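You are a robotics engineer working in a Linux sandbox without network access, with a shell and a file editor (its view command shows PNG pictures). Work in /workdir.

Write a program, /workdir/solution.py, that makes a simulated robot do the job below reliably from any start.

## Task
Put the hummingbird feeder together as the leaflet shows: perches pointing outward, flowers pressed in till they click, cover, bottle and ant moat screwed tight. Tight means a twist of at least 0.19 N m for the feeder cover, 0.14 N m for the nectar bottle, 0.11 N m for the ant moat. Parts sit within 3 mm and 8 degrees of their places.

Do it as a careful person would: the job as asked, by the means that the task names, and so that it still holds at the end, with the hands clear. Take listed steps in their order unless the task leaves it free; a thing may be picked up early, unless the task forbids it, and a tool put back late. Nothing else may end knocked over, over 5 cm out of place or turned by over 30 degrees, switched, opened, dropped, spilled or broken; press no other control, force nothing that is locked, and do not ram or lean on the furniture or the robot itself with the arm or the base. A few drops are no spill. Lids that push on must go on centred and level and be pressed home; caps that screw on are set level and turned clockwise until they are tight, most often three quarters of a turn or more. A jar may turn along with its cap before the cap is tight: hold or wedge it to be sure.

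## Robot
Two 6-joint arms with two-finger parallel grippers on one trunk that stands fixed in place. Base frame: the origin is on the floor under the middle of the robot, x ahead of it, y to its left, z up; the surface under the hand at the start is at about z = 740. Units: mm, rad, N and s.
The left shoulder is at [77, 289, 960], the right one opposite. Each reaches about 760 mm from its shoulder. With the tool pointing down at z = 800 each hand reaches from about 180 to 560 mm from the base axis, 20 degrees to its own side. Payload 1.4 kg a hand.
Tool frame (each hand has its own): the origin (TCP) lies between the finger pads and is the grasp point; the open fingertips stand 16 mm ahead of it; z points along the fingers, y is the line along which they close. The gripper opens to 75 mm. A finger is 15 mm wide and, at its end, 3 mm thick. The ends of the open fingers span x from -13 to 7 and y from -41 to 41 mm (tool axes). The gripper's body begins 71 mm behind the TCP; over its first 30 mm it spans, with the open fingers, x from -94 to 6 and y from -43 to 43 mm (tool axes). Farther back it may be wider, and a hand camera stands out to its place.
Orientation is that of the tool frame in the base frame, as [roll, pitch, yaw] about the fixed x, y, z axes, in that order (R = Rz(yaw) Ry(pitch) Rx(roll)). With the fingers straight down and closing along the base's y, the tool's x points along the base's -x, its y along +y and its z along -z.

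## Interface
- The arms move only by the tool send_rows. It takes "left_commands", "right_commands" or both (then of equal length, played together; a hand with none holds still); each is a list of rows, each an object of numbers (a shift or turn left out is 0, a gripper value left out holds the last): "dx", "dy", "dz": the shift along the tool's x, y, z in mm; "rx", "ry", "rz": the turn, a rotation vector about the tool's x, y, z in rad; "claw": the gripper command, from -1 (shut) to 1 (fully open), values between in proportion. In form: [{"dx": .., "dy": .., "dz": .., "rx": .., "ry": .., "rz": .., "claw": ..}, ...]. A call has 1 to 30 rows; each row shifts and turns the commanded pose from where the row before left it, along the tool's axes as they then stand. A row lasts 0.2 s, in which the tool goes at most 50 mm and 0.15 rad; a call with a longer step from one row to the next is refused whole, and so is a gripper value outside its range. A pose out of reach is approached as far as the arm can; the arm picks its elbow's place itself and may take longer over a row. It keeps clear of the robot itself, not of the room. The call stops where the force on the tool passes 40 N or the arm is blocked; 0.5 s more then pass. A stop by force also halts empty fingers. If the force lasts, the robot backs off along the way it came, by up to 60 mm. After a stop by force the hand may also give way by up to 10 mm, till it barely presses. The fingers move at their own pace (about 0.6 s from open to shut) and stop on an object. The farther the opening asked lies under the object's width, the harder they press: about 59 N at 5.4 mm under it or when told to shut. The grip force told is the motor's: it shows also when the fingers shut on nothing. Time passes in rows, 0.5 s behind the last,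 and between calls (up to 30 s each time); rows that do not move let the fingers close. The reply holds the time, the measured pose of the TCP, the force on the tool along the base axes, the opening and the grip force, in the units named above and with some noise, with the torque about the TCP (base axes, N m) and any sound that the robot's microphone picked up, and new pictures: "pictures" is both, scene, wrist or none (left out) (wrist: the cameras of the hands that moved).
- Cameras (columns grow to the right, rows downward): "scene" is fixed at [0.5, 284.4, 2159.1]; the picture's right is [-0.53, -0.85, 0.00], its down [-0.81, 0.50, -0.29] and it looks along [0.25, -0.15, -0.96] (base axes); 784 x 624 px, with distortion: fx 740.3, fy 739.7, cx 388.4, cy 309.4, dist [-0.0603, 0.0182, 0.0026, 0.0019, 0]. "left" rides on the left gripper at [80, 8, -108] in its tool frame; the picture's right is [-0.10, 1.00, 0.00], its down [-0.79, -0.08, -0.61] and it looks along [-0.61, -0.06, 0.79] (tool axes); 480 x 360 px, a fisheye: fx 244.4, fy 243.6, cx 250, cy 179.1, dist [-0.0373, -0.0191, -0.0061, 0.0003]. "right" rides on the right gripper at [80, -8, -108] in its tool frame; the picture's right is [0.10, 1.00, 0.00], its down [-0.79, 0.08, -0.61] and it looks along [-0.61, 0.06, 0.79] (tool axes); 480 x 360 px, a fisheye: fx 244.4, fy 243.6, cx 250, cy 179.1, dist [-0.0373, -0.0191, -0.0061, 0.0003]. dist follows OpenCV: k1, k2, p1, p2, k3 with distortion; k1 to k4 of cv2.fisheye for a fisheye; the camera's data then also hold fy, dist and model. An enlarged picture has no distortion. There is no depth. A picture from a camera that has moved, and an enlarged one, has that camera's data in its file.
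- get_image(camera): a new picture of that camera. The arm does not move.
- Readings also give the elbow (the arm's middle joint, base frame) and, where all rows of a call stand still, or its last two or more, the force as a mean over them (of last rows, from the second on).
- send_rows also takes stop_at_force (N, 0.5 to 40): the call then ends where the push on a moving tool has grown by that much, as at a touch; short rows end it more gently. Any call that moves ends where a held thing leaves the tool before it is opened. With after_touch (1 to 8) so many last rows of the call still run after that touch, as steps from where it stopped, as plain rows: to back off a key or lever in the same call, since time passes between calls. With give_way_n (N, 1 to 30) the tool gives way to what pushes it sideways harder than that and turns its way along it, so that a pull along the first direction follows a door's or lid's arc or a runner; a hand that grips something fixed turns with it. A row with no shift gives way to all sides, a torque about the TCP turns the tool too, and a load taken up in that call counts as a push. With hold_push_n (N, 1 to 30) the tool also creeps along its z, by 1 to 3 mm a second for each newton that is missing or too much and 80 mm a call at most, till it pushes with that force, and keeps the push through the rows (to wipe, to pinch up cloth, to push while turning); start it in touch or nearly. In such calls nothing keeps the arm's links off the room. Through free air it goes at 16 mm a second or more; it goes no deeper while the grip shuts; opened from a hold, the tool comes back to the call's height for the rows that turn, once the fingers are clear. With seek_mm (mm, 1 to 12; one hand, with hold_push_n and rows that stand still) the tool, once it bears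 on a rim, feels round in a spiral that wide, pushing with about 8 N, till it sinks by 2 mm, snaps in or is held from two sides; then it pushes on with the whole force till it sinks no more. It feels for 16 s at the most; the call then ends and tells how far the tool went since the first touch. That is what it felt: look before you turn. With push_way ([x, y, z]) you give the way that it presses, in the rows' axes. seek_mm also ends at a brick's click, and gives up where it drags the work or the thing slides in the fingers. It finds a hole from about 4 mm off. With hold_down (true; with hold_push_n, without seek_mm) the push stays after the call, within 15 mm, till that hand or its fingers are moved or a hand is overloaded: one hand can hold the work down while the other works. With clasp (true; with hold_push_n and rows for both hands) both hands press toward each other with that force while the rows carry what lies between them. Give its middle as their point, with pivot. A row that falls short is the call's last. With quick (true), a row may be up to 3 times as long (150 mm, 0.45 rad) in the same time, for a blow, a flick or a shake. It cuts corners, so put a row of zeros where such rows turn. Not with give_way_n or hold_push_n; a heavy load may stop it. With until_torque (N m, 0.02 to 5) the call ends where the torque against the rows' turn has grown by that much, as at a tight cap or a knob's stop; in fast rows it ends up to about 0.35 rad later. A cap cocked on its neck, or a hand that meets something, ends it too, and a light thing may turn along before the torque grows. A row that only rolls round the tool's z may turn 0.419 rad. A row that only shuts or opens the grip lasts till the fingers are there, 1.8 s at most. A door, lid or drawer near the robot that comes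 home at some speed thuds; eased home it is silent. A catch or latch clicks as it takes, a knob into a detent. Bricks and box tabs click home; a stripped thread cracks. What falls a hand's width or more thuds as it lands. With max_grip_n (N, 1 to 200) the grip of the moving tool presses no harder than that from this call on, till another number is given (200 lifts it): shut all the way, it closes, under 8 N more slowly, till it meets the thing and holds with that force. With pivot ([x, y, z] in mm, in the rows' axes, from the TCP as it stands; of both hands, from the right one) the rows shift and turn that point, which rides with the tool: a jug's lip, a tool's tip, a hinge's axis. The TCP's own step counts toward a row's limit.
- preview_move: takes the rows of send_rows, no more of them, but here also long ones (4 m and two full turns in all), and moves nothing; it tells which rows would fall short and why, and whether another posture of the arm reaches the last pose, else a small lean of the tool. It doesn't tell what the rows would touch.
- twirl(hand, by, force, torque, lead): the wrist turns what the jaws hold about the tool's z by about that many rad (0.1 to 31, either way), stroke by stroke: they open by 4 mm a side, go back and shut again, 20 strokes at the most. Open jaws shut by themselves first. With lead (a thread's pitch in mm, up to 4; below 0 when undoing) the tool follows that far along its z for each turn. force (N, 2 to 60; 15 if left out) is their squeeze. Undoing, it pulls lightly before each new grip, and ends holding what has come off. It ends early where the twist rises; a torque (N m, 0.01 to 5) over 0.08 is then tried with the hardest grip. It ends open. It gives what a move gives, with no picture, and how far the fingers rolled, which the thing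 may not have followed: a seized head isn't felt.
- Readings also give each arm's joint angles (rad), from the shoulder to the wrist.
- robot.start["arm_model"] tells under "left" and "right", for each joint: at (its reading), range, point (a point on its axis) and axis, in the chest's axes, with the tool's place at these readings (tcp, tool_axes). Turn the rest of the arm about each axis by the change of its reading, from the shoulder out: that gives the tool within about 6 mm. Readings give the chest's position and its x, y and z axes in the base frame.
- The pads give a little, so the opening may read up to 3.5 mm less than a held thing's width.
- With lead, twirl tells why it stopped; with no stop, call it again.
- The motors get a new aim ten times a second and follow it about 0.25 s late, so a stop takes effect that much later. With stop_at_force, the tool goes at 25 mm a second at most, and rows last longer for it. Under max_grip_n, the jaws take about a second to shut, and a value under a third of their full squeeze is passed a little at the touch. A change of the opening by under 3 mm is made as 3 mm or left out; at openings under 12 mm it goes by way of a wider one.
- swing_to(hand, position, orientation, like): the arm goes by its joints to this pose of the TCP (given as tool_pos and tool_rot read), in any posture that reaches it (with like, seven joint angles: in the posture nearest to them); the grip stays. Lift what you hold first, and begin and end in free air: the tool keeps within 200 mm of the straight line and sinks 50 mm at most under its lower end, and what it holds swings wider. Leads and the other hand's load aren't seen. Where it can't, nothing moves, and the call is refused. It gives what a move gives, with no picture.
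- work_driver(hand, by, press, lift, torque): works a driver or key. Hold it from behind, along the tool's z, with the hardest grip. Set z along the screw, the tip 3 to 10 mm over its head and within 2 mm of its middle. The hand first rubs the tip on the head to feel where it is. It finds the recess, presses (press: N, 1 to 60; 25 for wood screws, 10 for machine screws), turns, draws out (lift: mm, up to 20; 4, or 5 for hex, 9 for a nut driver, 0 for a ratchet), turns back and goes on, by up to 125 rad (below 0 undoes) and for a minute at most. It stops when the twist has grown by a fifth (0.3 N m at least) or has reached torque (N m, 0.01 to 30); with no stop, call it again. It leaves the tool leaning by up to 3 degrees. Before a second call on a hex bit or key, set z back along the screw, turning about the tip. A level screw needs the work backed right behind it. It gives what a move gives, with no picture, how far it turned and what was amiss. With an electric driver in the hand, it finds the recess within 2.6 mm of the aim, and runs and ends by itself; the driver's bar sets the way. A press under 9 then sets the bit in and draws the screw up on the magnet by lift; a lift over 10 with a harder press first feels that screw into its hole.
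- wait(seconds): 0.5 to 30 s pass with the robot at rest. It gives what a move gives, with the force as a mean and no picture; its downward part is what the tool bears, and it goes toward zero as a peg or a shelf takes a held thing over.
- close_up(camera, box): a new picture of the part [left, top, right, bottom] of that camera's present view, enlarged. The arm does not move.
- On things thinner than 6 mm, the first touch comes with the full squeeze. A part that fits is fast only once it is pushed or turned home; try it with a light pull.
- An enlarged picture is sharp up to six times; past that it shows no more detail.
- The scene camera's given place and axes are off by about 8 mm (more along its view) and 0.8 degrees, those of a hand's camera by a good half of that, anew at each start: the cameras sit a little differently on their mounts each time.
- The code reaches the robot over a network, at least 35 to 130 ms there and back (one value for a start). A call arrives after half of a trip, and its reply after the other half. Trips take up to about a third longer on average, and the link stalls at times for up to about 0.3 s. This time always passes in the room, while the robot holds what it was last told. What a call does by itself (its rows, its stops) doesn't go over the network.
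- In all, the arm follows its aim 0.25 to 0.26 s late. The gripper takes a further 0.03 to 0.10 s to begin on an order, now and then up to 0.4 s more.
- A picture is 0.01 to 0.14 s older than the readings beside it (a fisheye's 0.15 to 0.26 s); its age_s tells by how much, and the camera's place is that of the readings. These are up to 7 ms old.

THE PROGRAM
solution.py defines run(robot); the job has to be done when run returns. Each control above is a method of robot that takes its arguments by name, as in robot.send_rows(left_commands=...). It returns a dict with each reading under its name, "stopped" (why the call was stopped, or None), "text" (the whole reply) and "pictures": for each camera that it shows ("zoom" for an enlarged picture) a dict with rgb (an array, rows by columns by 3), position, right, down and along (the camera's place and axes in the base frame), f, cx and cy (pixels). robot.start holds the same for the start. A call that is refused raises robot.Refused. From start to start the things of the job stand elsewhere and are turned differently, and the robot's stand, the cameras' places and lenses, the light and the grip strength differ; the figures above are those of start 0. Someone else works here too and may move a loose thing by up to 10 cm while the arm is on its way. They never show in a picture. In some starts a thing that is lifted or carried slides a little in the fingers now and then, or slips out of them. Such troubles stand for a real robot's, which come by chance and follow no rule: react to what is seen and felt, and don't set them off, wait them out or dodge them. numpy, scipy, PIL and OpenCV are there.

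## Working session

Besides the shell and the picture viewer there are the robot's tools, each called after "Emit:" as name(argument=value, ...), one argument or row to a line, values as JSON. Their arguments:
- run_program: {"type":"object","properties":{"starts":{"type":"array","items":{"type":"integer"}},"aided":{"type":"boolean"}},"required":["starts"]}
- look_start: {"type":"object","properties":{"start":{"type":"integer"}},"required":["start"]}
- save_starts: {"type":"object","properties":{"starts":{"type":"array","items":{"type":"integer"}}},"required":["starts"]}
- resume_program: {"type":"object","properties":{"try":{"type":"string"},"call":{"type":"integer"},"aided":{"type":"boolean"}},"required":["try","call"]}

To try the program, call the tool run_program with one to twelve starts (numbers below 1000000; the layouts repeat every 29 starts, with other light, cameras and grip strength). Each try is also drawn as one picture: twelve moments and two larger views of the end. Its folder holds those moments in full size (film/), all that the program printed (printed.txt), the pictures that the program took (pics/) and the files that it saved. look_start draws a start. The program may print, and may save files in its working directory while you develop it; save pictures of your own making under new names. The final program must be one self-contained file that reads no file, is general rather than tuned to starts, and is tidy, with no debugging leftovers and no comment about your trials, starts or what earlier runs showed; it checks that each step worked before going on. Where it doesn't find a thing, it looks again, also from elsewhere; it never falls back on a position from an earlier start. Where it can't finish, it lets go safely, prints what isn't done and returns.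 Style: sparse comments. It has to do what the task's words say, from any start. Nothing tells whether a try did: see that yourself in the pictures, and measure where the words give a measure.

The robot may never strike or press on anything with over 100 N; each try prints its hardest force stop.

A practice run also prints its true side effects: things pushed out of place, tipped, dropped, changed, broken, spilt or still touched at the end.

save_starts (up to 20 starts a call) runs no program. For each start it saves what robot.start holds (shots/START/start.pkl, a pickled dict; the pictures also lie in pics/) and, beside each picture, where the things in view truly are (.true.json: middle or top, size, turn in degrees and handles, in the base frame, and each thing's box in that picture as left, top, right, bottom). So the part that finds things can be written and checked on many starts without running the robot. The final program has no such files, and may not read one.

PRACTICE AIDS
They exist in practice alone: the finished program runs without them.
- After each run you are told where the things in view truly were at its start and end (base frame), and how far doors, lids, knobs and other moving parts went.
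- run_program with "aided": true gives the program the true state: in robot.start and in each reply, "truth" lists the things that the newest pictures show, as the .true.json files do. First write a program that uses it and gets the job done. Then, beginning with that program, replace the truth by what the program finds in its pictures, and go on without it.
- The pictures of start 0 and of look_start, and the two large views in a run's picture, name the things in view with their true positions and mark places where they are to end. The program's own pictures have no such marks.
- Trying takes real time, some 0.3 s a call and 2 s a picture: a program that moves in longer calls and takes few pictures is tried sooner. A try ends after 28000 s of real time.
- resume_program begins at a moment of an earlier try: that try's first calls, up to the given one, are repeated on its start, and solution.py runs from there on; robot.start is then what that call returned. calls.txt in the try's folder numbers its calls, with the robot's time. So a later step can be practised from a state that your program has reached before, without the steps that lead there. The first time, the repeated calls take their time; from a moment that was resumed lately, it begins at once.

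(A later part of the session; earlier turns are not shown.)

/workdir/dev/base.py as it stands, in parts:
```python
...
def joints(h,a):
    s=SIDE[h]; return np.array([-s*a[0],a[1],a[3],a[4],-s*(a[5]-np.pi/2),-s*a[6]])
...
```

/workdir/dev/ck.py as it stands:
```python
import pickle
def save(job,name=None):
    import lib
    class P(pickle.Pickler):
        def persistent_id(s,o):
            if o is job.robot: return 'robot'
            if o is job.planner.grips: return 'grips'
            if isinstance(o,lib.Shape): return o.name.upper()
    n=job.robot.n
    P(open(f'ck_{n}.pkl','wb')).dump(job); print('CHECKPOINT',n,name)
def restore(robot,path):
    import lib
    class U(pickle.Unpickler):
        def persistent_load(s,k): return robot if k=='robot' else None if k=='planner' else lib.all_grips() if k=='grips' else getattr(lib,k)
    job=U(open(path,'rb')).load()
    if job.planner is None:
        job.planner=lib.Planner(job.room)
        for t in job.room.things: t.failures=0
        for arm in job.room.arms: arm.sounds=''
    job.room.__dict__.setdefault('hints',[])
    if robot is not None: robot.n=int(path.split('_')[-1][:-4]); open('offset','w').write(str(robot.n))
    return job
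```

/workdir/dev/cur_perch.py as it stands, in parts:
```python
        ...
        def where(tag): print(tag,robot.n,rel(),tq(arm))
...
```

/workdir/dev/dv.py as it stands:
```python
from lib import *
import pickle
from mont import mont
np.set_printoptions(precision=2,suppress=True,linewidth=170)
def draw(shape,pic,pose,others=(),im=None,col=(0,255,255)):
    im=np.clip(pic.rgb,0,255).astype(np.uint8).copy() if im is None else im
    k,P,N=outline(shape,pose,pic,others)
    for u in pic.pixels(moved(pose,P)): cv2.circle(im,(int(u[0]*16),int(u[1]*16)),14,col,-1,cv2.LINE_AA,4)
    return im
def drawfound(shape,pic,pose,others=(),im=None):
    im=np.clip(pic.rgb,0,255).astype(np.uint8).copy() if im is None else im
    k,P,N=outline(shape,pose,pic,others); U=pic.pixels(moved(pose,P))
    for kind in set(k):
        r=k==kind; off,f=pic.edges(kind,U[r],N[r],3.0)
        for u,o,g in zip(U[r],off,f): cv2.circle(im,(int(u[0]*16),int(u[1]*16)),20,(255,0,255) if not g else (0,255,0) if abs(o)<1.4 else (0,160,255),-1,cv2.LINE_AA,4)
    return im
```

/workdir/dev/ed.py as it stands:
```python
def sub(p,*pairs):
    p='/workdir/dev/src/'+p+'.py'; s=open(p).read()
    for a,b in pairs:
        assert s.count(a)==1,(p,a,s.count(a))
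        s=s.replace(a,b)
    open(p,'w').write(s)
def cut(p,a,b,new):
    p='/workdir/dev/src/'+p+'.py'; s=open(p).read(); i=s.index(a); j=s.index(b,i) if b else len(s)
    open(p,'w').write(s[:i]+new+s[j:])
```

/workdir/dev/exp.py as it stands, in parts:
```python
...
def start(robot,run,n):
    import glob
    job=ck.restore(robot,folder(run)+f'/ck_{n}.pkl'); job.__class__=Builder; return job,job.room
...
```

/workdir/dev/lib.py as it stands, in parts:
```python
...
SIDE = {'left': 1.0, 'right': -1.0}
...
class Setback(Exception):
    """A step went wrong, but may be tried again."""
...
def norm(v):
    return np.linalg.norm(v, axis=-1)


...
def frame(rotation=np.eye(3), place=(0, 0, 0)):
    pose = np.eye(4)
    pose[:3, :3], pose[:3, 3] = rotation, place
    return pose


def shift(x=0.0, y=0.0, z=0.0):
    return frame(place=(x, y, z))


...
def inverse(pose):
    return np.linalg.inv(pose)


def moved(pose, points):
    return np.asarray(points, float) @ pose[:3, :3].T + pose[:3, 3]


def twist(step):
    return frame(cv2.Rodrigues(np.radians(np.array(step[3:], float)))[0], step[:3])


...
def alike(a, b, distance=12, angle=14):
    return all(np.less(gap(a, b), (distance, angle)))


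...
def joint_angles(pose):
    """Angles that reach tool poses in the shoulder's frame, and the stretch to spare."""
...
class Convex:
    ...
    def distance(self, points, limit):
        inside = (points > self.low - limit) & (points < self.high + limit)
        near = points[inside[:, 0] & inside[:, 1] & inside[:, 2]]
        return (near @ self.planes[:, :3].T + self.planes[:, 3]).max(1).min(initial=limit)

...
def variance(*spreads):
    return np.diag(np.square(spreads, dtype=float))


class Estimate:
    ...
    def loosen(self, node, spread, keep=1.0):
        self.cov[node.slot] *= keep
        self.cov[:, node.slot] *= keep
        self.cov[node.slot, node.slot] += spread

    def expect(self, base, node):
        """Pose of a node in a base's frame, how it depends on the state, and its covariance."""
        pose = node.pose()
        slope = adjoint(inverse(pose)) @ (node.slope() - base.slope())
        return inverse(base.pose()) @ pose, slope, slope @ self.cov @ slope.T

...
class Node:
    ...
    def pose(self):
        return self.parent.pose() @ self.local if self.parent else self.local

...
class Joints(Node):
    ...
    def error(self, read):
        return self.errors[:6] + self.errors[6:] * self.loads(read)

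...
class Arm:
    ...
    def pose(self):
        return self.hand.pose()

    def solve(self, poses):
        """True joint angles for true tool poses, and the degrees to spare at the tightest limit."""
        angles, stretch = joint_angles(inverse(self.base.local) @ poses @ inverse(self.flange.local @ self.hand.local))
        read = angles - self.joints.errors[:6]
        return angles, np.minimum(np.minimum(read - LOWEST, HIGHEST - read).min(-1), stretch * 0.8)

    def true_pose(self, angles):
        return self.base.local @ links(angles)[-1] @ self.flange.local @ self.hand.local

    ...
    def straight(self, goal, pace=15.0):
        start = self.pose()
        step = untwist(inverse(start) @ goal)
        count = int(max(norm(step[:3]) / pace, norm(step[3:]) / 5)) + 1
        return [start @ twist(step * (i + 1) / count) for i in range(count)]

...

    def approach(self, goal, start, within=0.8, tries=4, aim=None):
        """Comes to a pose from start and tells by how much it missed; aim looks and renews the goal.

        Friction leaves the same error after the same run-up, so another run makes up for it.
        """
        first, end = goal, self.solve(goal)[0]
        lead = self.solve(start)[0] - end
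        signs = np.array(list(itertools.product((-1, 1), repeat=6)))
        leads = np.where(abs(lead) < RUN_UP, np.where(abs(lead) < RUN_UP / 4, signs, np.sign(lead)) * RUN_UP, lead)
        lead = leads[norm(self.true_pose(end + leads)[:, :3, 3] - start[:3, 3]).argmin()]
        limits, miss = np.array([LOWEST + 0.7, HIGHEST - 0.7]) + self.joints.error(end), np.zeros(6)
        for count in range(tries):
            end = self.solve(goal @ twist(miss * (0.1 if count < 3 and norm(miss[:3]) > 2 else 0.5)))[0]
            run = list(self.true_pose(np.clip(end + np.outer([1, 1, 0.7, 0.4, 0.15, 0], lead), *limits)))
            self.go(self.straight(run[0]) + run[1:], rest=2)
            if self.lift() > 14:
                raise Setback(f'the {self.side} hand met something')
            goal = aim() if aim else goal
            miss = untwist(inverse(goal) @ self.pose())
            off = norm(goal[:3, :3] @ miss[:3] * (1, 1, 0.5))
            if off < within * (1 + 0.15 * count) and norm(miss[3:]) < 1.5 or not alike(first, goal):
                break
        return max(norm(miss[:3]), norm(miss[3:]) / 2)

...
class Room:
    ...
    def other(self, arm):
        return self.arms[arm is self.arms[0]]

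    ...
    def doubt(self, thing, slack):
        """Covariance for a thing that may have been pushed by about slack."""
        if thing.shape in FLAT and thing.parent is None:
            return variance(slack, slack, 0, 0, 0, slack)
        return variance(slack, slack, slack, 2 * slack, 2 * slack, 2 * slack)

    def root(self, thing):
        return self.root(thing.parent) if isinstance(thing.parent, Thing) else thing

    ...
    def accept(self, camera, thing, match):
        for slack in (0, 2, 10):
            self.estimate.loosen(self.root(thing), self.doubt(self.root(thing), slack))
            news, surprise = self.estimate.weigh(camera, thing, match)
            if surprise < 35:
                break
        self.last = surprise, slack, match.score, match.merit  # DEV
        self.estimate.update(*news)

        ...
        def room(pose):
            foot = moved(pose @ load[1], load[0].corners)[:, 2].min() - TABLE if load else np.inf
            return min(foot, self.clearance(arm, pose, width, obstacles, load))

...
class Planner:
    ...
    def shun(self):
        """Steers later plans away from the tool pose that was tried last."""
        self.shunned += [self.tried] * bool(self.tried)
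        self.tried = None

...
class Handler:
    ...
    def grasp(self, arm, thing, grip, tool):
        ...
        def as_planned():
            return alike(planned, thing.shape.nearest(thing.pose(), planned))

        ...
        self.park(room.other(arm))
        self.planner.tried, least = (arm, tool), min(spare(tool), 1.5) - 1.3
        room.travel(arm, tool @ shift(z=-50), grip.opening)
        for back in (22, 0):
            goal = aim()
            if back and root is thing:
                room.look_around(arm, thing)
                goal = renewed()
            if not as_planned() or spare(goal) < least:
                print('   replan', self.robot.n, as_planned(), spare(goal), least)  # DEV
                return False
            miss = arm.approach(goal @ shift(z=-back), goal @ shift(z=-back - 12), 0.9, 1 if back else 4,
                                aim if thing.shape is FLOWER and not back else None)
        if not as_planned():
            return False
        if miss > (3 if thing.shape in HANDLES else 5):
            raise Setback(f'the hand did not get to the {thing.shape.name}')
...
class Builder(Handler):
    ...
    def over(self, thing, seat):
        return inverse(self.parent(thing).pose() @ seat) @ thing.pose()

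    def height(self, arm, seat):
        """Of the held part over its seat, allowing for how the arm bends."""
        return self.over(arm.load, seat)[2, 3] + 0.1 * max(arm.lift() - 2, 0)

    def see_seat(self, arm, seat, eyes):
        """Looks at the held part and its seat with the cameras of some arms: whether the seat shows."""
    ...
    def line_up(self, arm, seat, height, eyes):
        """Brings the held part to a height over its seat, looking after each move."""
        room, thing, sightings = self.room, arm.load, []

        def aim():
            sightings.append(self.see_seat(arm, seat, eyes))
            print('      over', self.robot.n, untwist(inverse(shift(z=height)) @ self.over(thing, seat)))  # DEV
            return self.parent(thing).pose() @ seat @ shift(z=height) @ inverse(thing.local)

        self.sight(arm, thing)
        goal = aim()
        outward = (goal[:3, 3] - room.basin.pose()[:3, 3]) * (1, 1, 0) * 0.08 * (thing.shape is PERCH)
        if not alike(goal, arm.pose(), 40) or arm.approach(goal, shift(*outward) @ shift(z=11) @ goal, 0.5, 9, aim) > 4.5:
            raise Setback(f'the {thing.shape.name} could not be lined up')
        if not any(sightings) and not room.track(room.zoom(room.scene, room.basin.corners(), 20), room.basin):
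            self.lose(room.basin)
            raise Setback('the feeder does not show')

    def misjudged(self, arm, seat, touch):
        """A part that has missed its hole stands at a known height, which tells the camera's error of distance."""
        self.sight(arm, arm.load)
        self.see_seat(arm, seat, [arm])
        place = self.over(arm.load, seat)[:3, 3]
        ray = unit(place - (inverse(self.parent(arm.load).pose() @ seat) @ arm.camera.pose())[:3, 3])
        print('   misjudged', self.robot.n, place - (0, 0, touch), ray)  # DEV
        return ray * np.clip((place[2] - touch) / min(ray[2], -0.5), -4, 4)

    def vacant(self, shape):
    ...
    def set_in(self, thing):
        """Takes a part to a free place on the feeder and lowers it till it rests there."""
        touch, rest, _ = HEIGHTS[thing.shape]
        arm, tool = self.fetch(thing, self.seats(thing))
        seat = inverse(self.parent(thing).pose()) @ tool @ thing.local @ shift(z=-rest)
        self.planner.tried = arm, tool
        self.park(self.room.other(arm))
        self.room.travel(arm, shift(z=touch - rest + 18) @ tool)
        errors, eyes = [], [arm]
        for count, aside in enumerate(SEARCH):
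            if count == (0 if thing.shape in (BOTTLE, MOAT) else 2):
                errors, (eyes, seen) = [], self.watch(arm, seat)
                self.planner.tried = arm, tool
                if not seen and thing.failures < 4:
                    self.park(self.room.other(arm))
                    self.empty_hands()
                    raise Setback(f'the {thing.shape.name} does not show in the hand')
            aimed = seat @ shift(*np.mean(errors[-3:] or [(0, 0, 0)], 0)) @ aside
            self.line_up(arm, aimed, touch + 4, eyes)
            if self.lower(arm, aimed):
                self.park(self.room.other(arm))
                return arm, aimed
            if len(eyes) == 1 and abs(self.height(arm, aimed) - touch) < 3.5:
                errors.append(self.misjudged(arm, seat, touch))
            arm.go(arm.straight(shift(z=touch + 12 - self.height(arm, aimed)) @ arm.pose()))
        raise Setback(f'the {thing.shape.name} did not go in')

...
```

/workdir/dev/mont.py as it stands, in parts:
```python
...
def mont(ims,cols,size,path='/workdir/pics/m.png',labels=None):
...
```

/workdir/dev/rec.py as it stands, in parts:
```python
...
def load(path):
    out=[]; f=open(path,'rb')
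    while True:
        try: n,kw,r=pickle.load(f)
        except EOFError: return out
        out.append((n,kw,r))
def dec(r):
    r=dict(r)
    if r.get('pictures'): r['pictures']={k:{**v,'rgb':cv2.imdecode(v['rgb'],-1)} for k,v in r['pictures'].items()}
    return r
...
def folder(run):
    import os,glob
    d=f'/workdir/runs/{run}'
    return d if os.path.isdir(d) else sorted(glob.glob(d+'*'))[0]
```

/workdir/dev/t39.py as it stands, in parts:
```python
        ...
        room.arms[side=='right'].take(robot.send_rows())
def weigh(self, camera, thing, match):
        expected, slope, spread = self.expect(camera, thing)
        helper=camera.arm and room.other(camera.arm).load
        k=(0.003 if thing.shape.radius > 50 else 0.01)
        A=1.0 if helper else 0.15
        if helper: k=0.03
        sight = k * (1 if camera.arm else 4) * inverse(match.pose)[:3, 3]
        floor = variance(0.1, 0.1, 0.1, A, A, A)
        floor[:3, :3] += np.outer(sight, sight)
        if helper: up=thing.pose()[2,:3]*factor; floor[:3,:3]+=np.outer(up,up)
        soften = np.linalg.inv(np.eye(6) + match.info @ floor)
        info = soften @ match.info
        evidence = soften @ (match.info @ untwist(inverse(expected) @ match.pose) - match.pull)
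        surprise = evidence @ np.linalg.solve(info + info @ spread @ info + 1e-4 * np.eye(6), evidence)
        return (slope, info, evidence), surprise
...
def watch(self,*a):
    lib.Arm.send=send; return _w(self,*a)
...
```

```bash
cd /workdir/dev; export OMP_NUM_THREADS=1; ./seg 047_start19 625 700 170 | head -60; python calls.py 047_start19 636 662 | cut -c1-300
```

```text
 look 625 left basin True [ 0.99 0. 0.95 48.6 ] [315.4 -70.3 753.5] 0.0
 over 625 [-0.43 0.33 0.63 -0.15 -0.1 0.1 ]
 down 626 15.4 17.5 [-0.1, 0.7, 2.5] 
 down 627 11.7 16.0 [0.0, -0.7, 7.2] 
 pushed 628 -1.5 heard: snap
 look 632 left basin True [ 1.42 0. 0.98 78.49] [315.5 -70. 753.5] 0.0
 look 633 left flower True [ 1.86 0. 0.94 71.43] [ 299.8 -105.8 775.5] 0.5
 check flower True [ 0.03 0.34 0.46 0.36 -0.33 19.21]
CHECKPOINT 633 None
 plan 633 bottle [('right', 'main', 12, 80, ([316., -68., 876.]))]
 look 637 right bottle True [26.19 0. 0.87 49.54] [ 466. -266.3 766.4] 89.6
 look 639 right bottle True [ 9.1 0. 0.79 35.18] [ 466.1 -266.3 766.2] 89.5
 aimed 640 [-0.46 0.37 0.51 -0.19 -0.04 0.05]
 gripped 641 bottle 54.3 55.4 0.0 [5.1, 1.5, 2.2]
 look 643 right bottle True [ 0.6 0. 0.68 16.63] [ 467.2 -265.9 785.7] 89.4
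 plan 643 bottle [('right', 'main', 13, 80, ([316., -67., 876.]))]
SETBACK 644 the right arm was stopped: stopped in row 9 (right hand): the held thing left the tool; the commanded pose is now the measured one
 discover right bottle [ 494. -305. 772.] [ 0.91 60.03 -4.06] True
 discover right bottle [ 495. -305. 772.] [ 0.91 60.54 -2.63] True
 plan 649 bottle [('right', 'main', 10, 80, ([316., -68., 876.]))]
 look 651 right bottle True [10.41 0. 0.9 53.38] [ 479. -307.1 766.6] 89.3
 look 653 right bottle True [31.01 0. 0.79 33.95] [ 476.9 -307.5 766.5] 89.4
 aimed 654 [ 0.16 -0.16 0.46 0.32 0.02 -0.25]
 gripped 655 bottle 54.3 55.4 0.0 [-2.9, 0.1, 1.3]
 look 657 right bottle True [ 0.56 0. 0.65 13.22] [ 475.5 -307.6 784.5] 90.0
 plan 657 bottle [('right', 'main', 10, 81, ([316., -68., 878.]))]
SETBACK 658 the right arm was stopped: stopped in row 8 (right hand): the held thing left the tool; the commanded pose is now the measured one
 discover right bottle [ 487. -294. 772.] [ 0.95 67.16 -1.89] True
 discover right bottle [ 487. -294. 772.] [ 0.96 67.87 -1.29] True
 plan 663 bottle [('right', 'main', 11, 80, ([316., -68., 876.]))]
 look 666 right bottle True [ 4.46 0. 0.89 53.04] [ 475.7 -294.8 767.1] 89.6
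 look 668 right bottle True [ 4.92 0. 0.76 30.68] [ 475.6 -294.4 767.1] 89.5
 aimed 670 [-0.36 0.74 0.52 -0.34 -0.03 -0.09]
 gripped 671 bottle 54.3 55.4 0.0 [8.3, 1.7, 1.8]
 look 673 right bottle True [ 0.65 0. 0.64 11.88] [ 475. -294.7 786.4] 89.7
 plan 673 bottle [('right', 'main', 10, 80, ([316., -67., 876.]))]
 look 676 right bottle True [ 9.76 2. 0.51 -5.73] [317.4 -63. 896. ] 1.4
 look 679 left basin True [ 4.6 2. 0.67 24.3 ] [316.3 -67.3 753.6] 0.0
 look 680 left bottle True [13.87 0. 0.89 63.66] [318.2 -63.2 895.2] 0.8
 look 682 left basin True [ 6.11 0. 0.96 59.27] [315.7 -66.8 753.6] 0.0
 look 683 left bottle True [ 5.19 0. 0.87 43.47] [317.8 -64.1 894.6] 0.9
 look 684 right bottle True [ 3.35 0. 0.49 -8.21] [317.8 -64.1 894.5] 0.9
 look 685 right basin True [ 2.88 0. 0.99 17.4 ] [315.6 -66.6 753.6] 0.0
 look 686 left basin True [ 2.9 0. 0.87 51.89] [315.5 -66.6 753.6] 0.0
 look 687 left bottle True [ 1.87 0. 0.86 42.09] [317.5 -64.2 894.3] 1.0
 over 687 [-1.93 -1.07 13.49 0.6 -0.77 -0.84]
 look 689 right basin True [12.94 0. 0.86 18.06] [315.5 -66.6 753.6] 0.0
 look 690 left basin True [23.68 0. 0.75 20.25] [315.2 -66.5 753.6] 0.0
 look 691 left bottle True [ 0.35 0. 0.89 45.45] [312.5 -59.6 882.1] 0.8
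 over 691 [ 2.14 3.52 1.21 0.58 -0.5 0.5 ]
 look 693 right basin True [ 8.17 0. 0.92 23.43] [315.2 -66.5 753.6] 0.0
 look 694 left basin True [ 1.09 0. 0.9 42.86] [315.2 -66.5 753.6] 0.0
 look 695 left bottle True [ 4.65 0. 0.88 43.82] [315.6 -61.7 880.8] 0.4
 over 695 [-0.41 -0.24 -0.12 0.18 -0.35 0.23]
 look 697 right basin True [ 4.84 0. 0.9 21.16] [315.2 -66.4 753.6] 0.0
 look 698 left basin True [ 6.16 0. 0.87 38.31] [315. -66.4 753.6] 0.0
 look 699 left bottle True [ 2.56 0. 0.89 45.22] [314.2 -61.9 880.2] 0.4
 over 699 [-0.45 1.09 -0.72 0.18 -0.42 0.06]
636 send_ r 19 [-169.9  294.   156.8    5.4   15.6  -40.3]  > [ 489.6 -258.4  820.3] F [3.2 0.3 0.5] M [ 0.09  0.   -0.01] w 75.0 0.1  
637 close_up right
638 send_ r 8 [ 0.5  3.4 29.5  0.9  0.   0.2]  > [ 485.3 -262.6  792.5] F [1.3 0.5 1.6] M [-0.06  0.03  0.01] w 75.0 0.1  
639 close_up right
640 send_ r 8 [ 0.2  3.5 24.2 -1.2 -0.4  0.2]  > [ 482.  -264.2  769.1] F [-8.4 -0.9  2.7] M [-0.05  0.07  0.05] w 75.0 0.0  
641 send_ r 1 [0. 0. 0. 0. 0. 0.] {'max_grip_n': 30} > [ 481.9 -264.3  767.7] F [5.1 1.5 2.2] M [-0.05  0.2   0.02] w 54.3 28.6  
642 send_ r 5 [  3.3  -4.3 -24.7   0.   -0.    0. ]  > [ 483.4 -263.9  788.1] F [-0.7 -0.4 -2.9] M [ 0.   -0.02  0.04] w 54.3 28.8  
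643 close_up right
644 send_ r 30 [-40.9 273.8 -82.4 -65.6 -73.7 -58.4]  > [ 482.8 -262.9  921.9] F [-9.  -1.8 -1.9] M [ 0.02 -0.02  0.  ] w 14.6 0.0 stopped in row 9 (right hand): the held thing left the tool; the commanded pose is now the measured one heard: thud, thud | stopped in row 9 (right hand): the held thing
645 send_ r 1 [0. 0. 0. 0. 0. 0.] {'max_grip_n': 200} > [ 480.6 -263.3  919.2] F [5.5 1.5 0.4] M [0.04 0.06 0.01] w 75.0 0.0  
646 send_ r 5 [ -0.3  -0.4 -19.9  -0.    0.   -0. ]  > [ 480.7 -260.7  941.4] F [-10.2  -1.8  -2.9] M [ 0.04 -0.03  0.03] w 75.0 0.1  
647 get_image right
648 close_up right
649 close_up right
650 send_ r 10 [-15.1 -35.6 127.9  -8.6   7.8  -9. ]  > [ 502.5 -305.5  816.8] F [-9.1 -0.2 -0.2] M [-0.03 -0.05 -0.07] w 75.0 0.3  
651 close_up right
652 send_ r 8 [ 0.8  1.7 28.1 -1.  -0.2 -1.1]  > [ 494.6 -304.1  789.9] F [-9.2 -0.2  0.6] M [ 0.07  0.07 -0.03] w 75.0 0.1  
653 close_up right
654 send_ r 8 [ 0.2 -1.3 23.   0.4 -0.5  0.1]  > [ 492.5 -305.4  767.6] F [-7.3 -0.9  0.3] M [ 0.06  0.01 -0.02] w 75.0 0.2  
655 send_ r 1 [0. 0. 0. 0. 0. 0.] {'max_grip_n': 30} > [ 495.5 -305.1  767.5] F [-2.9  0.1  1.3] M [ 0.02 -0.02 -0.06] w 54.3 28.7  
656 send_ r 5 [  2.9   0.2 -25.    0.   -0.    0. ]  > [ 493.7 -305.3  786. ] F [-2.1  0.  -2.3] M [ 0.05 -0.06 -0.06] w 54.3 28.3  
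657 close_up right
658 send_ r 30 [-74.5 301.9 -53.9 -49.7 -74.1 -51. ]  > [ 496.3 -306.4  919. ] F [-9.6  0.3 -2.1] M [ 0.02 -0.02  0.01] w 25.6 0.1 stopped in row 8 (right hand): the held thing left the tool; the commanded pose is now the measured one stopped in row 8 (right hand): the held thing left the tool; the 
659 send_ r 1 [0. 0. 0. 0. 0. 0.] {'max_grip_n': 200} > [ 496.4 -306.4  919.2] F [1.7 0.3 0.8] M [0.   0.01 0.04] w 74.6 0.0  
660 send_ r 5 [ -0.3  -0.6 -19.8  -0.    0.    0. ]  > [ 511.4 -307.2  938.3] F [-2.6  0.4 -1.3] M [-0.04 -0.5   0.01] w 74.6 0.0  
661 get_image right
662 close_up right
```

```bash
cd /workdir/dev; export OMP_NUM_THREADS=1; cat ../runs/047_start19/printed.txt | cut -c1-600; python - <<'E'
from exp import *
L=load(folder('047_start26')+'/rec.pkl')
for t in L[0][2]['truth']: print(t)
ims=[dec(L[0][2])['pictures']['scene']['rgb']]+[list(dec(L[n][2])['pictures'].values())[0]['rgb'] for n in (450,464)]
mont(ims,3,640)
for n in (453,455,457,459,469,471): print(n,L[n][2]['left_tool_pos'],np.degrees(L[n][2]['left_tool_rot']).round(),np.degrees(L[n][2]['left_joint angles']).round(),L[n][2]['left_elbow'],L[n][2]['right_tool_pos'],L[n][2]['right_elbow'])
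E
```

```text
cpu 220 calls 961 None
{'name': 'feeder basin', 'centre': [485.0, -21.0, 754.0], 'size': [174.0, 165.0, 28.0], 'yaw': 1.0, 'tilt': 0, 'foot_top_z': [740.0, 768.0]}
{'name': 'perch', 'centre': [350.0, 379.0, 746.0], 'size': [46.0, 36.0, 26.0], 'yaw': -96.0, 'tilt': 27, 'foot_top_z': [724.0, 768.0]}
{'name': 'perch', 'centre': [540.0, 455.0, 746.0], 'size': [46.0, 36.0, 26.0], 'yaw': 100.0, 'tilt': 27, 'foot_top_z': [724.0, 768.0]}
{'name': 'perch', 'centre': [409.0, 170.0, 746.0], 'size': [46.0, 36.0, 26.0], 'yaw': -2.0, 'tilt': 27, 'foot_top_z': [724.0, 768.0]}
{'name': 'perch', 'centre': [369.0, 302.0, 746.0], 'size': [46.0, 36.0, 26.0], 'yaw': 157.0, 'tilt': 27, 'foot_top_z': [724.0, 768.0]}
{'name': 'perch', 'centre': [555.0, -159.0, 746.0], 'size': [46.0, 36.0, 26.0], 'yaw': 50.0, 'tilt': 27, 'foot_top_z': [724.0, 768.0]}
{'name': 'feeder cover', 'centre': [411.0, -326.0, 756.0], 'size': [130.0, 130.0, 32.0], 'yaw': 172.0, 'tilt': 0, 'foot_top_z': [740.0, 772.0]}
{'name': 'feeding flower', 'centre': [617.0, 311.0, 750.0], 'size': [27.0, 26.0, 21.0], 'yaw': -110.0, 'tilt': 0, 'foot_top_z': [740.0, 761.0]}
{'name': 'feeding flower', 'centre': [344.0, 137.0, 750.0], 'size': [27.0, 26.0, 21.0], 'yaw': 77.0, 'tilt': 0, 'foot_top_z': [740.0, 761.0]}
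{'name': 'feeding flower', 'centre': [335.0, -55.0, 750.0], 'size': [27.0, 26.0, 21.0], 'yaw': -105.0, 'tilt': 0, 'foot_top_z': [740.0, 761.0]}
{'name': 'feeding flower', 'centre': [590.0, 239.0, 750.0], 'size': [27.0, 26.0, 21.0], 'yaw': 140.0, 'tilt': 0, 'foot_top_z': [740.0, 761.0]}
{'name': 'feeding flower', 'centre': [633.0, 168.0, 750.0], 'size': [27.0, 26.0, 21.0], 'yaw': 101.0, 'tilt': 0, 'foot_top_z': [740.0, 761.0]}
{'name': 'nectar bottle', 'centre': [616.0, -395.0, 768.0], 'size': [56.0, 56.0, 174.0], 'yaw': 147.0, 'tilt': 90, 'foot_top_z': [740.0, 796.0]}
{'name': 'ant moat', 'centre': [664.0, -47.0, 762.0], 'size': [45.0, 45.0, 67.0], 'yaw': -145.0, 'tilt': 90, 'foot_top_z': [740.0, 785.0]}
{'name': 'drying board', 'centre': [500.0, 240.0, 750.0], 'size': [270.0, 130.0, 20.0], 'yaw': -90.0, 'tilt': 0, 'foot_top_z': [740.0, 760.0]}
{'name': 'bottle block', 'centre': [607.0, -283.0, 755.0], 'size': [100.0, 90.0, 30.0], 'yaw': -111.0, 'tilt': 0, 'foot_top_z': [740.0, 770.0]}
453 [640.9, 167.4, 785.4] [-175.  -21.  -77.] [  4.  80.   0.  27.  63.  71. 109.] [339.0, 280.9, 1006.8] [264.0, -472.3, 989.5] [71.9, -309.1, 1223.9]
455 [630.3, 169.4, 770.8] [180. -24. -75.] [  3.  83.   0.  24.  65.  68. 109.] [341.0, 285.9, 994.0] [263.9, -472.5, 989.6] [71.9, -309.1, 1223.9]
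457 [617.6, 191.3, 787.8] [178. -21. -74.] [  1.  80.   0.  25.  71.  69. 107.] [340.1, 295.0, 1006.1] [263.9, -472.5, 989.6] [71.9, -309.1, 1223.9]
459 [616.8, 200.8, 804.9] [178. -21. -74.] [  0.  78.   0.  25.  74.  70. 107.] [337.9, 299.1, 1014.1] [263.9, -472.5, 989.6] [71.9, -309.1, 1223.9]
469 [625.2, 159.5, 767.1] [179. -23.  51.] [  24.   84.    0.   23.   66.  112. -106.] [317.9, 185.2, 989.1] [264.0, -472.6, 989.7] [71.9, -309.1, 1223.9]
471 [613.4, 161.6, 759.1] [-177.  -25.   49.] [  25.   84.    0.   25.   67.  115. -107.] [316.0, 181.0, 989.0] [264.0, -472.6, 989.7] [71.9, -309.1, 1223.9]
```

View /workdir/pics/m.png

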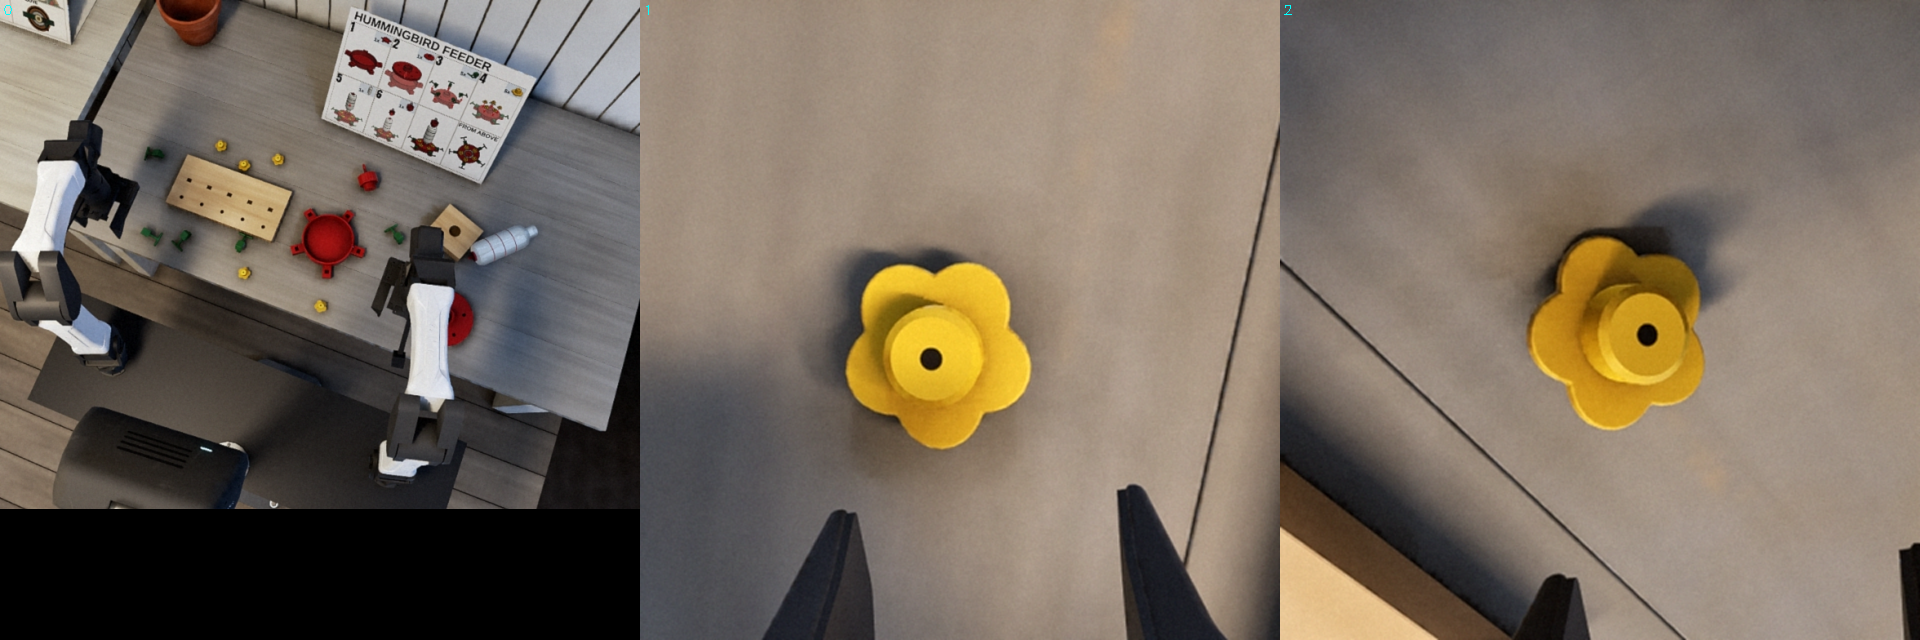

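```bash
cd /workdir/dev; export OMP_NUM_THREADS=1; cat > t45.py <<'E'
from exp import *
from lib import *
import glob
rows=[]; creep=[]
for f in sorted(glob.glob('/workdir/runs/047_*'))+sorted(glob.glob('/workdir/runs/046_*')):
    L=load(f+'/rec.pkl'); last={}
    for n,(name,kw,r) in enumerate(L):
        if name=='send_rows':
            side='left' if 'left_commands' in kw else 'right'; last[side]=(n,r)
            if len(kw)==1: rows.append((np.degrees(r[side+'_joint angles'][3]),norm(np.array(r[side+'_wrist_force'][:2])),'force' in (r['stopped'] or '')))
        if name=='close_up' and kw['camera'] in last and last[kw['camera']][0]==n-1:
            side=kw['camera']; q=last[side][1]
            P=frame(Rotation.from_euler('xyz',q[side+'_tool_rot']).as_matrix(),q[side+'_tool_pos'])
            d=np.array(r['pictures']['zoom']['position'])-moved(P,(80,8*SIDE[side],-108))
            creep.append((np.degrees(q[side+'_joint angles'][3]),*(d@P[:3,:3])))
            if f.endswith('047_start26') and 448<n<472: print(n,np.round(creep[-1],1),[t['centre'] for t in r['truth'] if 'flower' in t['name']],np.degrees(q[side+'_joint angles']).round(1),joint_angles(inverse(shift(60,300,960))@P)[0].round(1))
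rows=np.array(rows); creep=np.array(creep)
for a,b in ((0,24),(24,26),(26,28),(28,30),(30,33),(33,36),(36,40),(40,50),(50,200)):
    m=(rows[:,0]>=a)&(rows[:,0]<b); c=creep[(creep[:,0]>=a)&(creep[:,0]<b),1:]
    if m.any(): print(a,b,m.sum(),np.percentile(rows[m,1],[50,90,100]).round(),'stops',rows[m,2].sum(),'creep',np.percentile(norm(c),[50,95,100]).round(2) if len(c) else '')
E
python t45.py
```

```text
450 [37.1 -0.6  0.8 -0.6] [[617.0, 311.0, 750.0], [356.0, -109.0, 776.0], [380.0, -63.0, 776.0], [590.0, 239.0, 750.0], [633.0, 168.0, 750.0]] [  1.8  70.    0.   37.1  64.5  70.9 106.3] [  -1.9   70.2   36.5   64.8   19.1 -106.2]
452 [32.1 -0.5  0.8 -0.1] [[617.0, 311.0, 750.0], [356.0, -109.0, 776.0], [380.0, -63.0, 776.0], [590.0, 239.0, 750.0], [633.0, 168.0, 750.0]] [  3.1  74.9   0.   32.1  63.3  70.4 107.8] [  -3.1   74.8   32.3   63.2   19.6 -107.9]
454 [26.6 -0.4  0.7 -0.2] [[617.0, 311.0, 750.0], [356.0, -109.0, 776.0], [380.0, -63.0, 776.0], [590.0, 239.0, 750.0], [633.0, 168.0, 750.0]] [  3.9  79.7   0.   26.6  62.5  71.3 109.4] [  -3.9   79.6   26.7   62.4   18.7 -109.4]
462 [47.   0.6  0.1 -0.9] [[617.0, 311.0, 750.0], [356.0, -109.0, 776.0], [380.0, -63.0, 776.0], [590.0, 239.0, 750.0], [620.0, 170.0, 750.0]] [ 21.4  63.6   0.   47.   42.  107.2  -6.4] [-21.5  63.5  47.2  41.8 -17.3   6.4]
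464 [49.2 -0.6 -1.3 -0.6] [[617.0, 311.0, 750.0], [356.0, -109.0, 776.0], [380.0, -63.0, 776.0], [590.0, 239.0, 750.0], [620.0, 170.0, 750.0]] [   3.7   57.3    0.    49.2   57.8   63.3 -108. ] [ -3.7  57.4  49.1  57.9  26.7 108. ]
466 [35.8 -0.8 -1.2 -0.2] [[617.0, 311.0, 750.0], [356.0, -109.0, 776.0], [380.0, -63.0, 776.0], [590.0, 239.0, 750.0], [620.0, 170.0, 750.0]] [  26.    71.1    0.    35.8   65.   110.4 -104.6] [-26.   71.1  35.9  65.  -20.4 104.6]
468 [31.4 -0.7 -1.4 -0.4] [[617.0, 311.0, 750.0], [356.0, -109.0, 776.0], [380.0, -63.0, 776.0], [590.0, 239.0, 750.0], [620.0, 170.0, 750.0]] [  25.    77.8    0.    31.4   65.7  112.  -103.1] [-25.   77.6  31.8  65.4 -21.9 103.2]
470 [23.  -0.7 -1.1 -0.3] [[617.0, 311.0, 750.0], [356.0, -109.0, 776.0], [380.0, -63.0, 776.0], [590.0, 239.0, 750.0], [620.0, 170.0, 750.0]] [  23.9   83.6    0.    23.    66.1  111.7 -106.4] [-23.9  83.8  22.7  66.2 -21.7 106.4]
0 24 31 [ 5.  7. 26.] stops 1.0 creep [1.15 1.35 1.39]
24 26 27 [ 6. 11. 29.] stops 4.0 creep [1.11 1.29 1.36]
26 28 12 [ 8.  9. 10.] stops 0.0 creep [1.06 1.78 1.89]
28 30 20 [ 5. 10. 10.] stops 0.0 creep [1.15 1.45 1.51]
30 33 43 [ 8. 11. 11.] stops 0.0 creep [1.18 1.7  1.94]
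33 36 73 [ 7. 11. 12.] stops 0.0 creep [1.03 1.6  1.9 ]
36 40 93 [ 7. 12. 14.] stops 0.0 creep [1.25 1.86 3.21]
40 50 467 [ 5. 11. 13.] stops 0.0 creep [1.22 1.66 2.26]
50 200 7067 [ 2.  7. 18.] stops 1.0 creep [1.25 1.79 4.21]
```

```bash
cd /workdir/dev; export OMP_NUM_THREADS=1; cat > t46.py <<'E'
from exp import *
from lib import *
import glob
job=ck.restore(None,folder('047_start26')+'/ck_447.pkl')
for a in job.room.arms: print(a.joints.errors.round(2), a.joints.error(np.array([0,80,25,65,20,0.])).round(2))
L=load(folder('047_start26')+'/rec.pkl')
print([ (j['range'],j['at']) for j in L[0][2]['arm_model']['left']['joints']] if 'joints' in L[0][2]['arm_model']['left'] else L[0][2]['arm_model']['left'])
for f in sorted(glob.glob('/workdir/runs/047_*'))+sorted(glob.glob('/workdir/runs/046_*')):
    L=load(f+'/rec.pkl'); out=[]
    for n,(name,kw,r) in enumerate(L):
        if name=='send_rows':
            side='left' if 'left_commands' in kw else 'right'; q=np.degrees(r[side+'_joint angles'])
            if q[3]<27: out.append('%d%s %.0f/%.0f/%.0f F%.0f'%(n,side[0],q[1],q[3],q[4],norm(np.array(r[side+'_wrist_force']))))
    if out: print(f[-11:],' | '.join(out[:14]))
E
python t46.py
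```

```text
[ 0.64  0.02  0.1   2.65  0.09 -1.68  0.1   0.03  0.09  0.02  0.12  0.  ] [ 0.74  0.39  0.57  2.66  0.06 -1.68]
[ 0.17  0.49  0.17 -0.87 -1.81 -0.24  0.1   0.05  0.13  0.22  0.43  0.  ] [ 0.27  1.12  0.91 -0.81 -1.9  -0.24]
{'at': [-0.38205, 0.10315, 0.0, 1.81113, 1.23761, 1.5776, -0.37193], 'range': [[-2.58309, 3.01942], [-1.53589, 2.05949], [0.0, 0.0], [0.03491, 3.05433], [-1.53589, 1.53589], [0.03491, 3.10669], [-2.05949, 2.05949]], 'point': [[60.0, 300.0, -40.9], [78.6, 307.4, 0.0], [78.6, 307.4, 0.0], [103.8, 317.6, 262.6], [336.6, 411.1, 236.6], [372.6, 425.6, 162.2], [335.5, 410.9, 127.3]], 'axis': [[0.0, 0.0, -1.0], [-0.3728, 0.9279, 0.0], [0.0, 0.0, 0.0], [-0.3728, 0.9279, 0.0], [-0.3728, 0.9279, 0.0], [0.9279, 0.3727, -0.0102], [0.012, -0.0025, 0.9999]], 'slides': [False, False, False, False, False, False, False], 'tcp': [289.9, 410.8, -3.2], 'tool_axes': [[-0.9999, -0.0101, 0.012], [-0.0101, 0.9999, 0.0026], [-0.012, 0.0025, -0.9999]]}
047_start19 334l 75/22/72 F7 | 337l 77/22/71 F7 | 339l 78/21/72 F4 | 450l 81/23/79 F7
047_start20 149l 70/19/62 F6 | 150l 70/19/62 F4 | 151l 69/20/65 F7 | 152l 69/20/65 F5 | 153l 69/20/65 F5 | 154l 69/20/65 F4 | 155l 69/20/65 F4 | 156l 69/20/65 F5
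047_start22 297l 71/25/57 F4 | 298l 69/24/64 F7 | 299l 68/23/67 F7 | 300l 68/23/67 F6 | 301l 68/24/67 F7 | 302l 68/19/73 F4 | 303l 68/19/73 F4 | 304l 68/19/73 F3 | 305l 68/19/73 F3
047_start25 358r 78/17/88 F4 | 953l 78/25/51 F7
047_start26 453l 80/27/63 F9 | 455l 83/24/65 F4 | 456l 78/24/69 F13 | 457l 80/25/71 F30 | 458l 78/25/73 F29 | 459l 78/25/74 F4 | 460l 78/25/74 F2 | 469l 84/23/66 F26 | 471l 84/25/67 F7 | 472l 83/22/72 F8
/047_start7 449l 75/20/81 F6 | 450l 74/26/78 F10
046_start10 307l 78/27/43 F6
046_start14 630l 70/23/83 F8
046_start17 292l 76/19/82 F3 | 293l 74/25/80 F9 | 306l 72/26/81 F2 | 359l 75/24/79 F3 | 363l 75/24/78 F7 | 367l 74/27/77 F5 | 371l 76/22/79 F7 | 375l 75/25/78 F9 | 379l 77/22/79 F3 | 383l 76/24/78 F7 | 384l 77/20/80 F3 | 389l 76/23/80 F8 | 393l 74/26/78 F8 | 397l 76/23/79 F4
/046_start7 282l 72/26/77 F7 | 283l 75/21/81 F6
/046_start9 377l 74/25/76 F8
```

```bash
cd /workdir/dev; export OMP_NUM_THREADS=1; python - <<'E'
from ed import *
cut('e_arm','    def approach(','            self.go(self.straight(run[0])','''    def approach(self, goal, start, within=0.8, tries=4, aim=None, aside=(0, 0, 0)):
        """Comes to a pose from start and tells by how much it missed; aim looks and renews the goal.

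        Friction leaves the same error after the same run-up, so another run makes up for it.
        Each joint runs up the way it would from start, though the run may begin aside from there.
        """
        first, end = goal, self.solve(goal)[0]
        lead, draws = self.solve(start)[0] - end, np.random.default_rng(0).uniform(-1, 1, (3000, 6))
        leads = np.sign(np.where(abs(lead) < RUN_UP / 8, draws, lead)) * np.maximum(abs(lead) * (1 + draws / 2), RUN_UP * (1 + 2 * draws ** 4))
        lead = leads[(norm(self.true_pose(end + leads)[:, :3, 3] - start[:3, 3] - aside) + 0.5 * norm(leads - lead)).argmin()]
        limits, miss = np.array([LOWEST + 0.3, HIGHEST - 0.3]) + self.joints.error(end), np.zeros(6)
        for count in range(tries):
            end, spare = self.solve(goal @ twist(miss * (0.1 if count < 3 and norm(miss[:3]) > 2 else 0.5)))
            if spare < 0.3:
                raise Setback(f'the {self.side} arm cannot reach so far')
            run = list(self.true_pose(np.clip(end + np.outer([1, 1, 0.7, 0.4, 0.15, 0], lead), *limits)))
''')
sub('e_arm',('stretch * 0.8','stretch * 0.55'))
sub('d_estimate',('''    def weigh(self, camera, thing, match):
        """What a match says beyond the expected pose, and how surprising that is."""
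        expected, slope, spread = self.expect(camera, thing)
        sight = (0.003 if thing.shape.radius > 50 else 0.01) * (1 if camera.arm else 4) * inverse(match.pose)[:3, 3]
        floor = variance(0.1, 0.1, 0.1, 0.15, 0.15, 0.15)
        floor[:3, :3] += np.outer(sight, sight)
''','''    def weigh(self, camera, thing, match, bearing=False):
        """What a match says beyond the expected pose, and how surprising that is; bearing trusts little but the direction."""
        expected, slope, spread = self.expect(camera, thing)
        depth = 0.03 if bearing else (0.003 if thing.shape.radius > 50 else 0.01) * (1 if camera.arm else 4)
        vague = np.array([depth * inverse(match.pose)[:3, 3], 1.5 * bearing * thing.pose()[2, :3]])
        floor = variance(0.1, 0.1, 0.1, *[1.0 if bearing else 0.15] * 3)
        floor[:3, :3] += vague.T @ vague
'''))
sub('f_room',('''        for slack in (0, 2, 10):
            self.estimate.loosen(self.root(thing), self.doubt(self.root(thing), slack))
            news, surprise = self.estimate.weigh(camera, thing, match)
''','''        helping = bool(camera.arm and self.other(camera.arm).load)
        for slack in (0, 2, 10):
            self.estimate.loosen(self.root(thing), self.doubt(self.root(thing), slack))
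            news, surprise = self.estimate.weigh(camera, thing, match, bearing=helping)
'''))
sub('h_job',('if not as_planned() or spare(goal) < least:','if not as_planned() or spare(goal) < least or arm.solve(goal)[1] < 1:'))
sub('i_feeder',('''* 0.08 * (thing.shape is PERCH)
        if not alike(goal, arm.pose(), 40) or arm.approach(goal, shift(*outward) @ shift(z=11) @ goal, 0.5, 9, aim) > 4.5:''',
'''* 0.04 * (thing.shape is PERCH)
        if not alike(goal, arm.pose(), 40) or arm.approach(goal, shift(z=13) @ goal, 0.5, 9, aim, outward) > 4.5:'''),
('''    def misjudged(self, arm, seat, touch):
        """A part that has missed its hole stands at a known height, which tells the camera's error of distance."""
        self.sight(arm, arm.load)
        self.see_seat(arm, seat, [arm])
        place = self.over(arm.load, seat)[:3, 3]
''','''    def allowance(self, arm, seat, eyes, touch):
        """Where to aim after a miss: against the drift on the way down, and, by the known height of the rim, against a lone camera's error of distance."""
        self.sight(arm, arm.load)
        self.see_seat(arm, seat, eyes)
        place = self.over(arm.load, seat)[:3, 3]
'''),
('''        return ray * np.clip((place[2] - touch) / min(ray[2], -0.5), -4, 4)
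''','''        distance = np.clip((place[2] - touch) / min(ray[2], -0.5), -4, 4) * (len(eyes) == 1)
        return distance * ray - 0.5 * np.clip(place, -2.5, 2.5) * (1, 1, 0)
'''),
('''            if count == (0 if thing.shape in (BOTTLE, MOAT) else 2):
                errors, (eyes, seen) = [], self.watch(arm, seat)
                self.planner.tried = arm, tool
''','''            if count in ((0, 1, 3, 6) if thing.shape in (BOTTLE, MOAT) else (2, 5)):
                errors, (eyes, seen) = [], self.watch(arm, seat)
                self.planner.shun()
                self.planner.tried = arm, tool
'''),
('''            if len(eyes) == 1 and abs(self.height(arm, aimed) - touch) < 3.5:
                errors.append(self.misjudged(arm, seat, touch))
''','''            if abs(self.height(arm, aimed) - touch) < 3.5:
                errors.append(self.allowance(arm, aimed, eyes, touch + (aimed - seat)[2, 3]))
'''))
E
grep -n "def sub" -A12 ed.py | head -40
```

```text
1:def sub(p,*pairs):
2-    p='/workdir/dev/src/'+p+'.py'; s=open(p).read()
3-    for a,b in pairs:
4-        assert s.count(a)==1,(p,a,s.count(a))
5-        s=s.replace(a,b)
6-    open(p,'w').write(s)
7-def cut(p,a,b,new):
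8-    p='/workdir/dev/src/'+p+'.py'; s=open(p).read(); i=s.index(a); j=s.index(b,i) if b else len(s)
9-    open(p,'w').write(s[:i]+new+s[j:])
```

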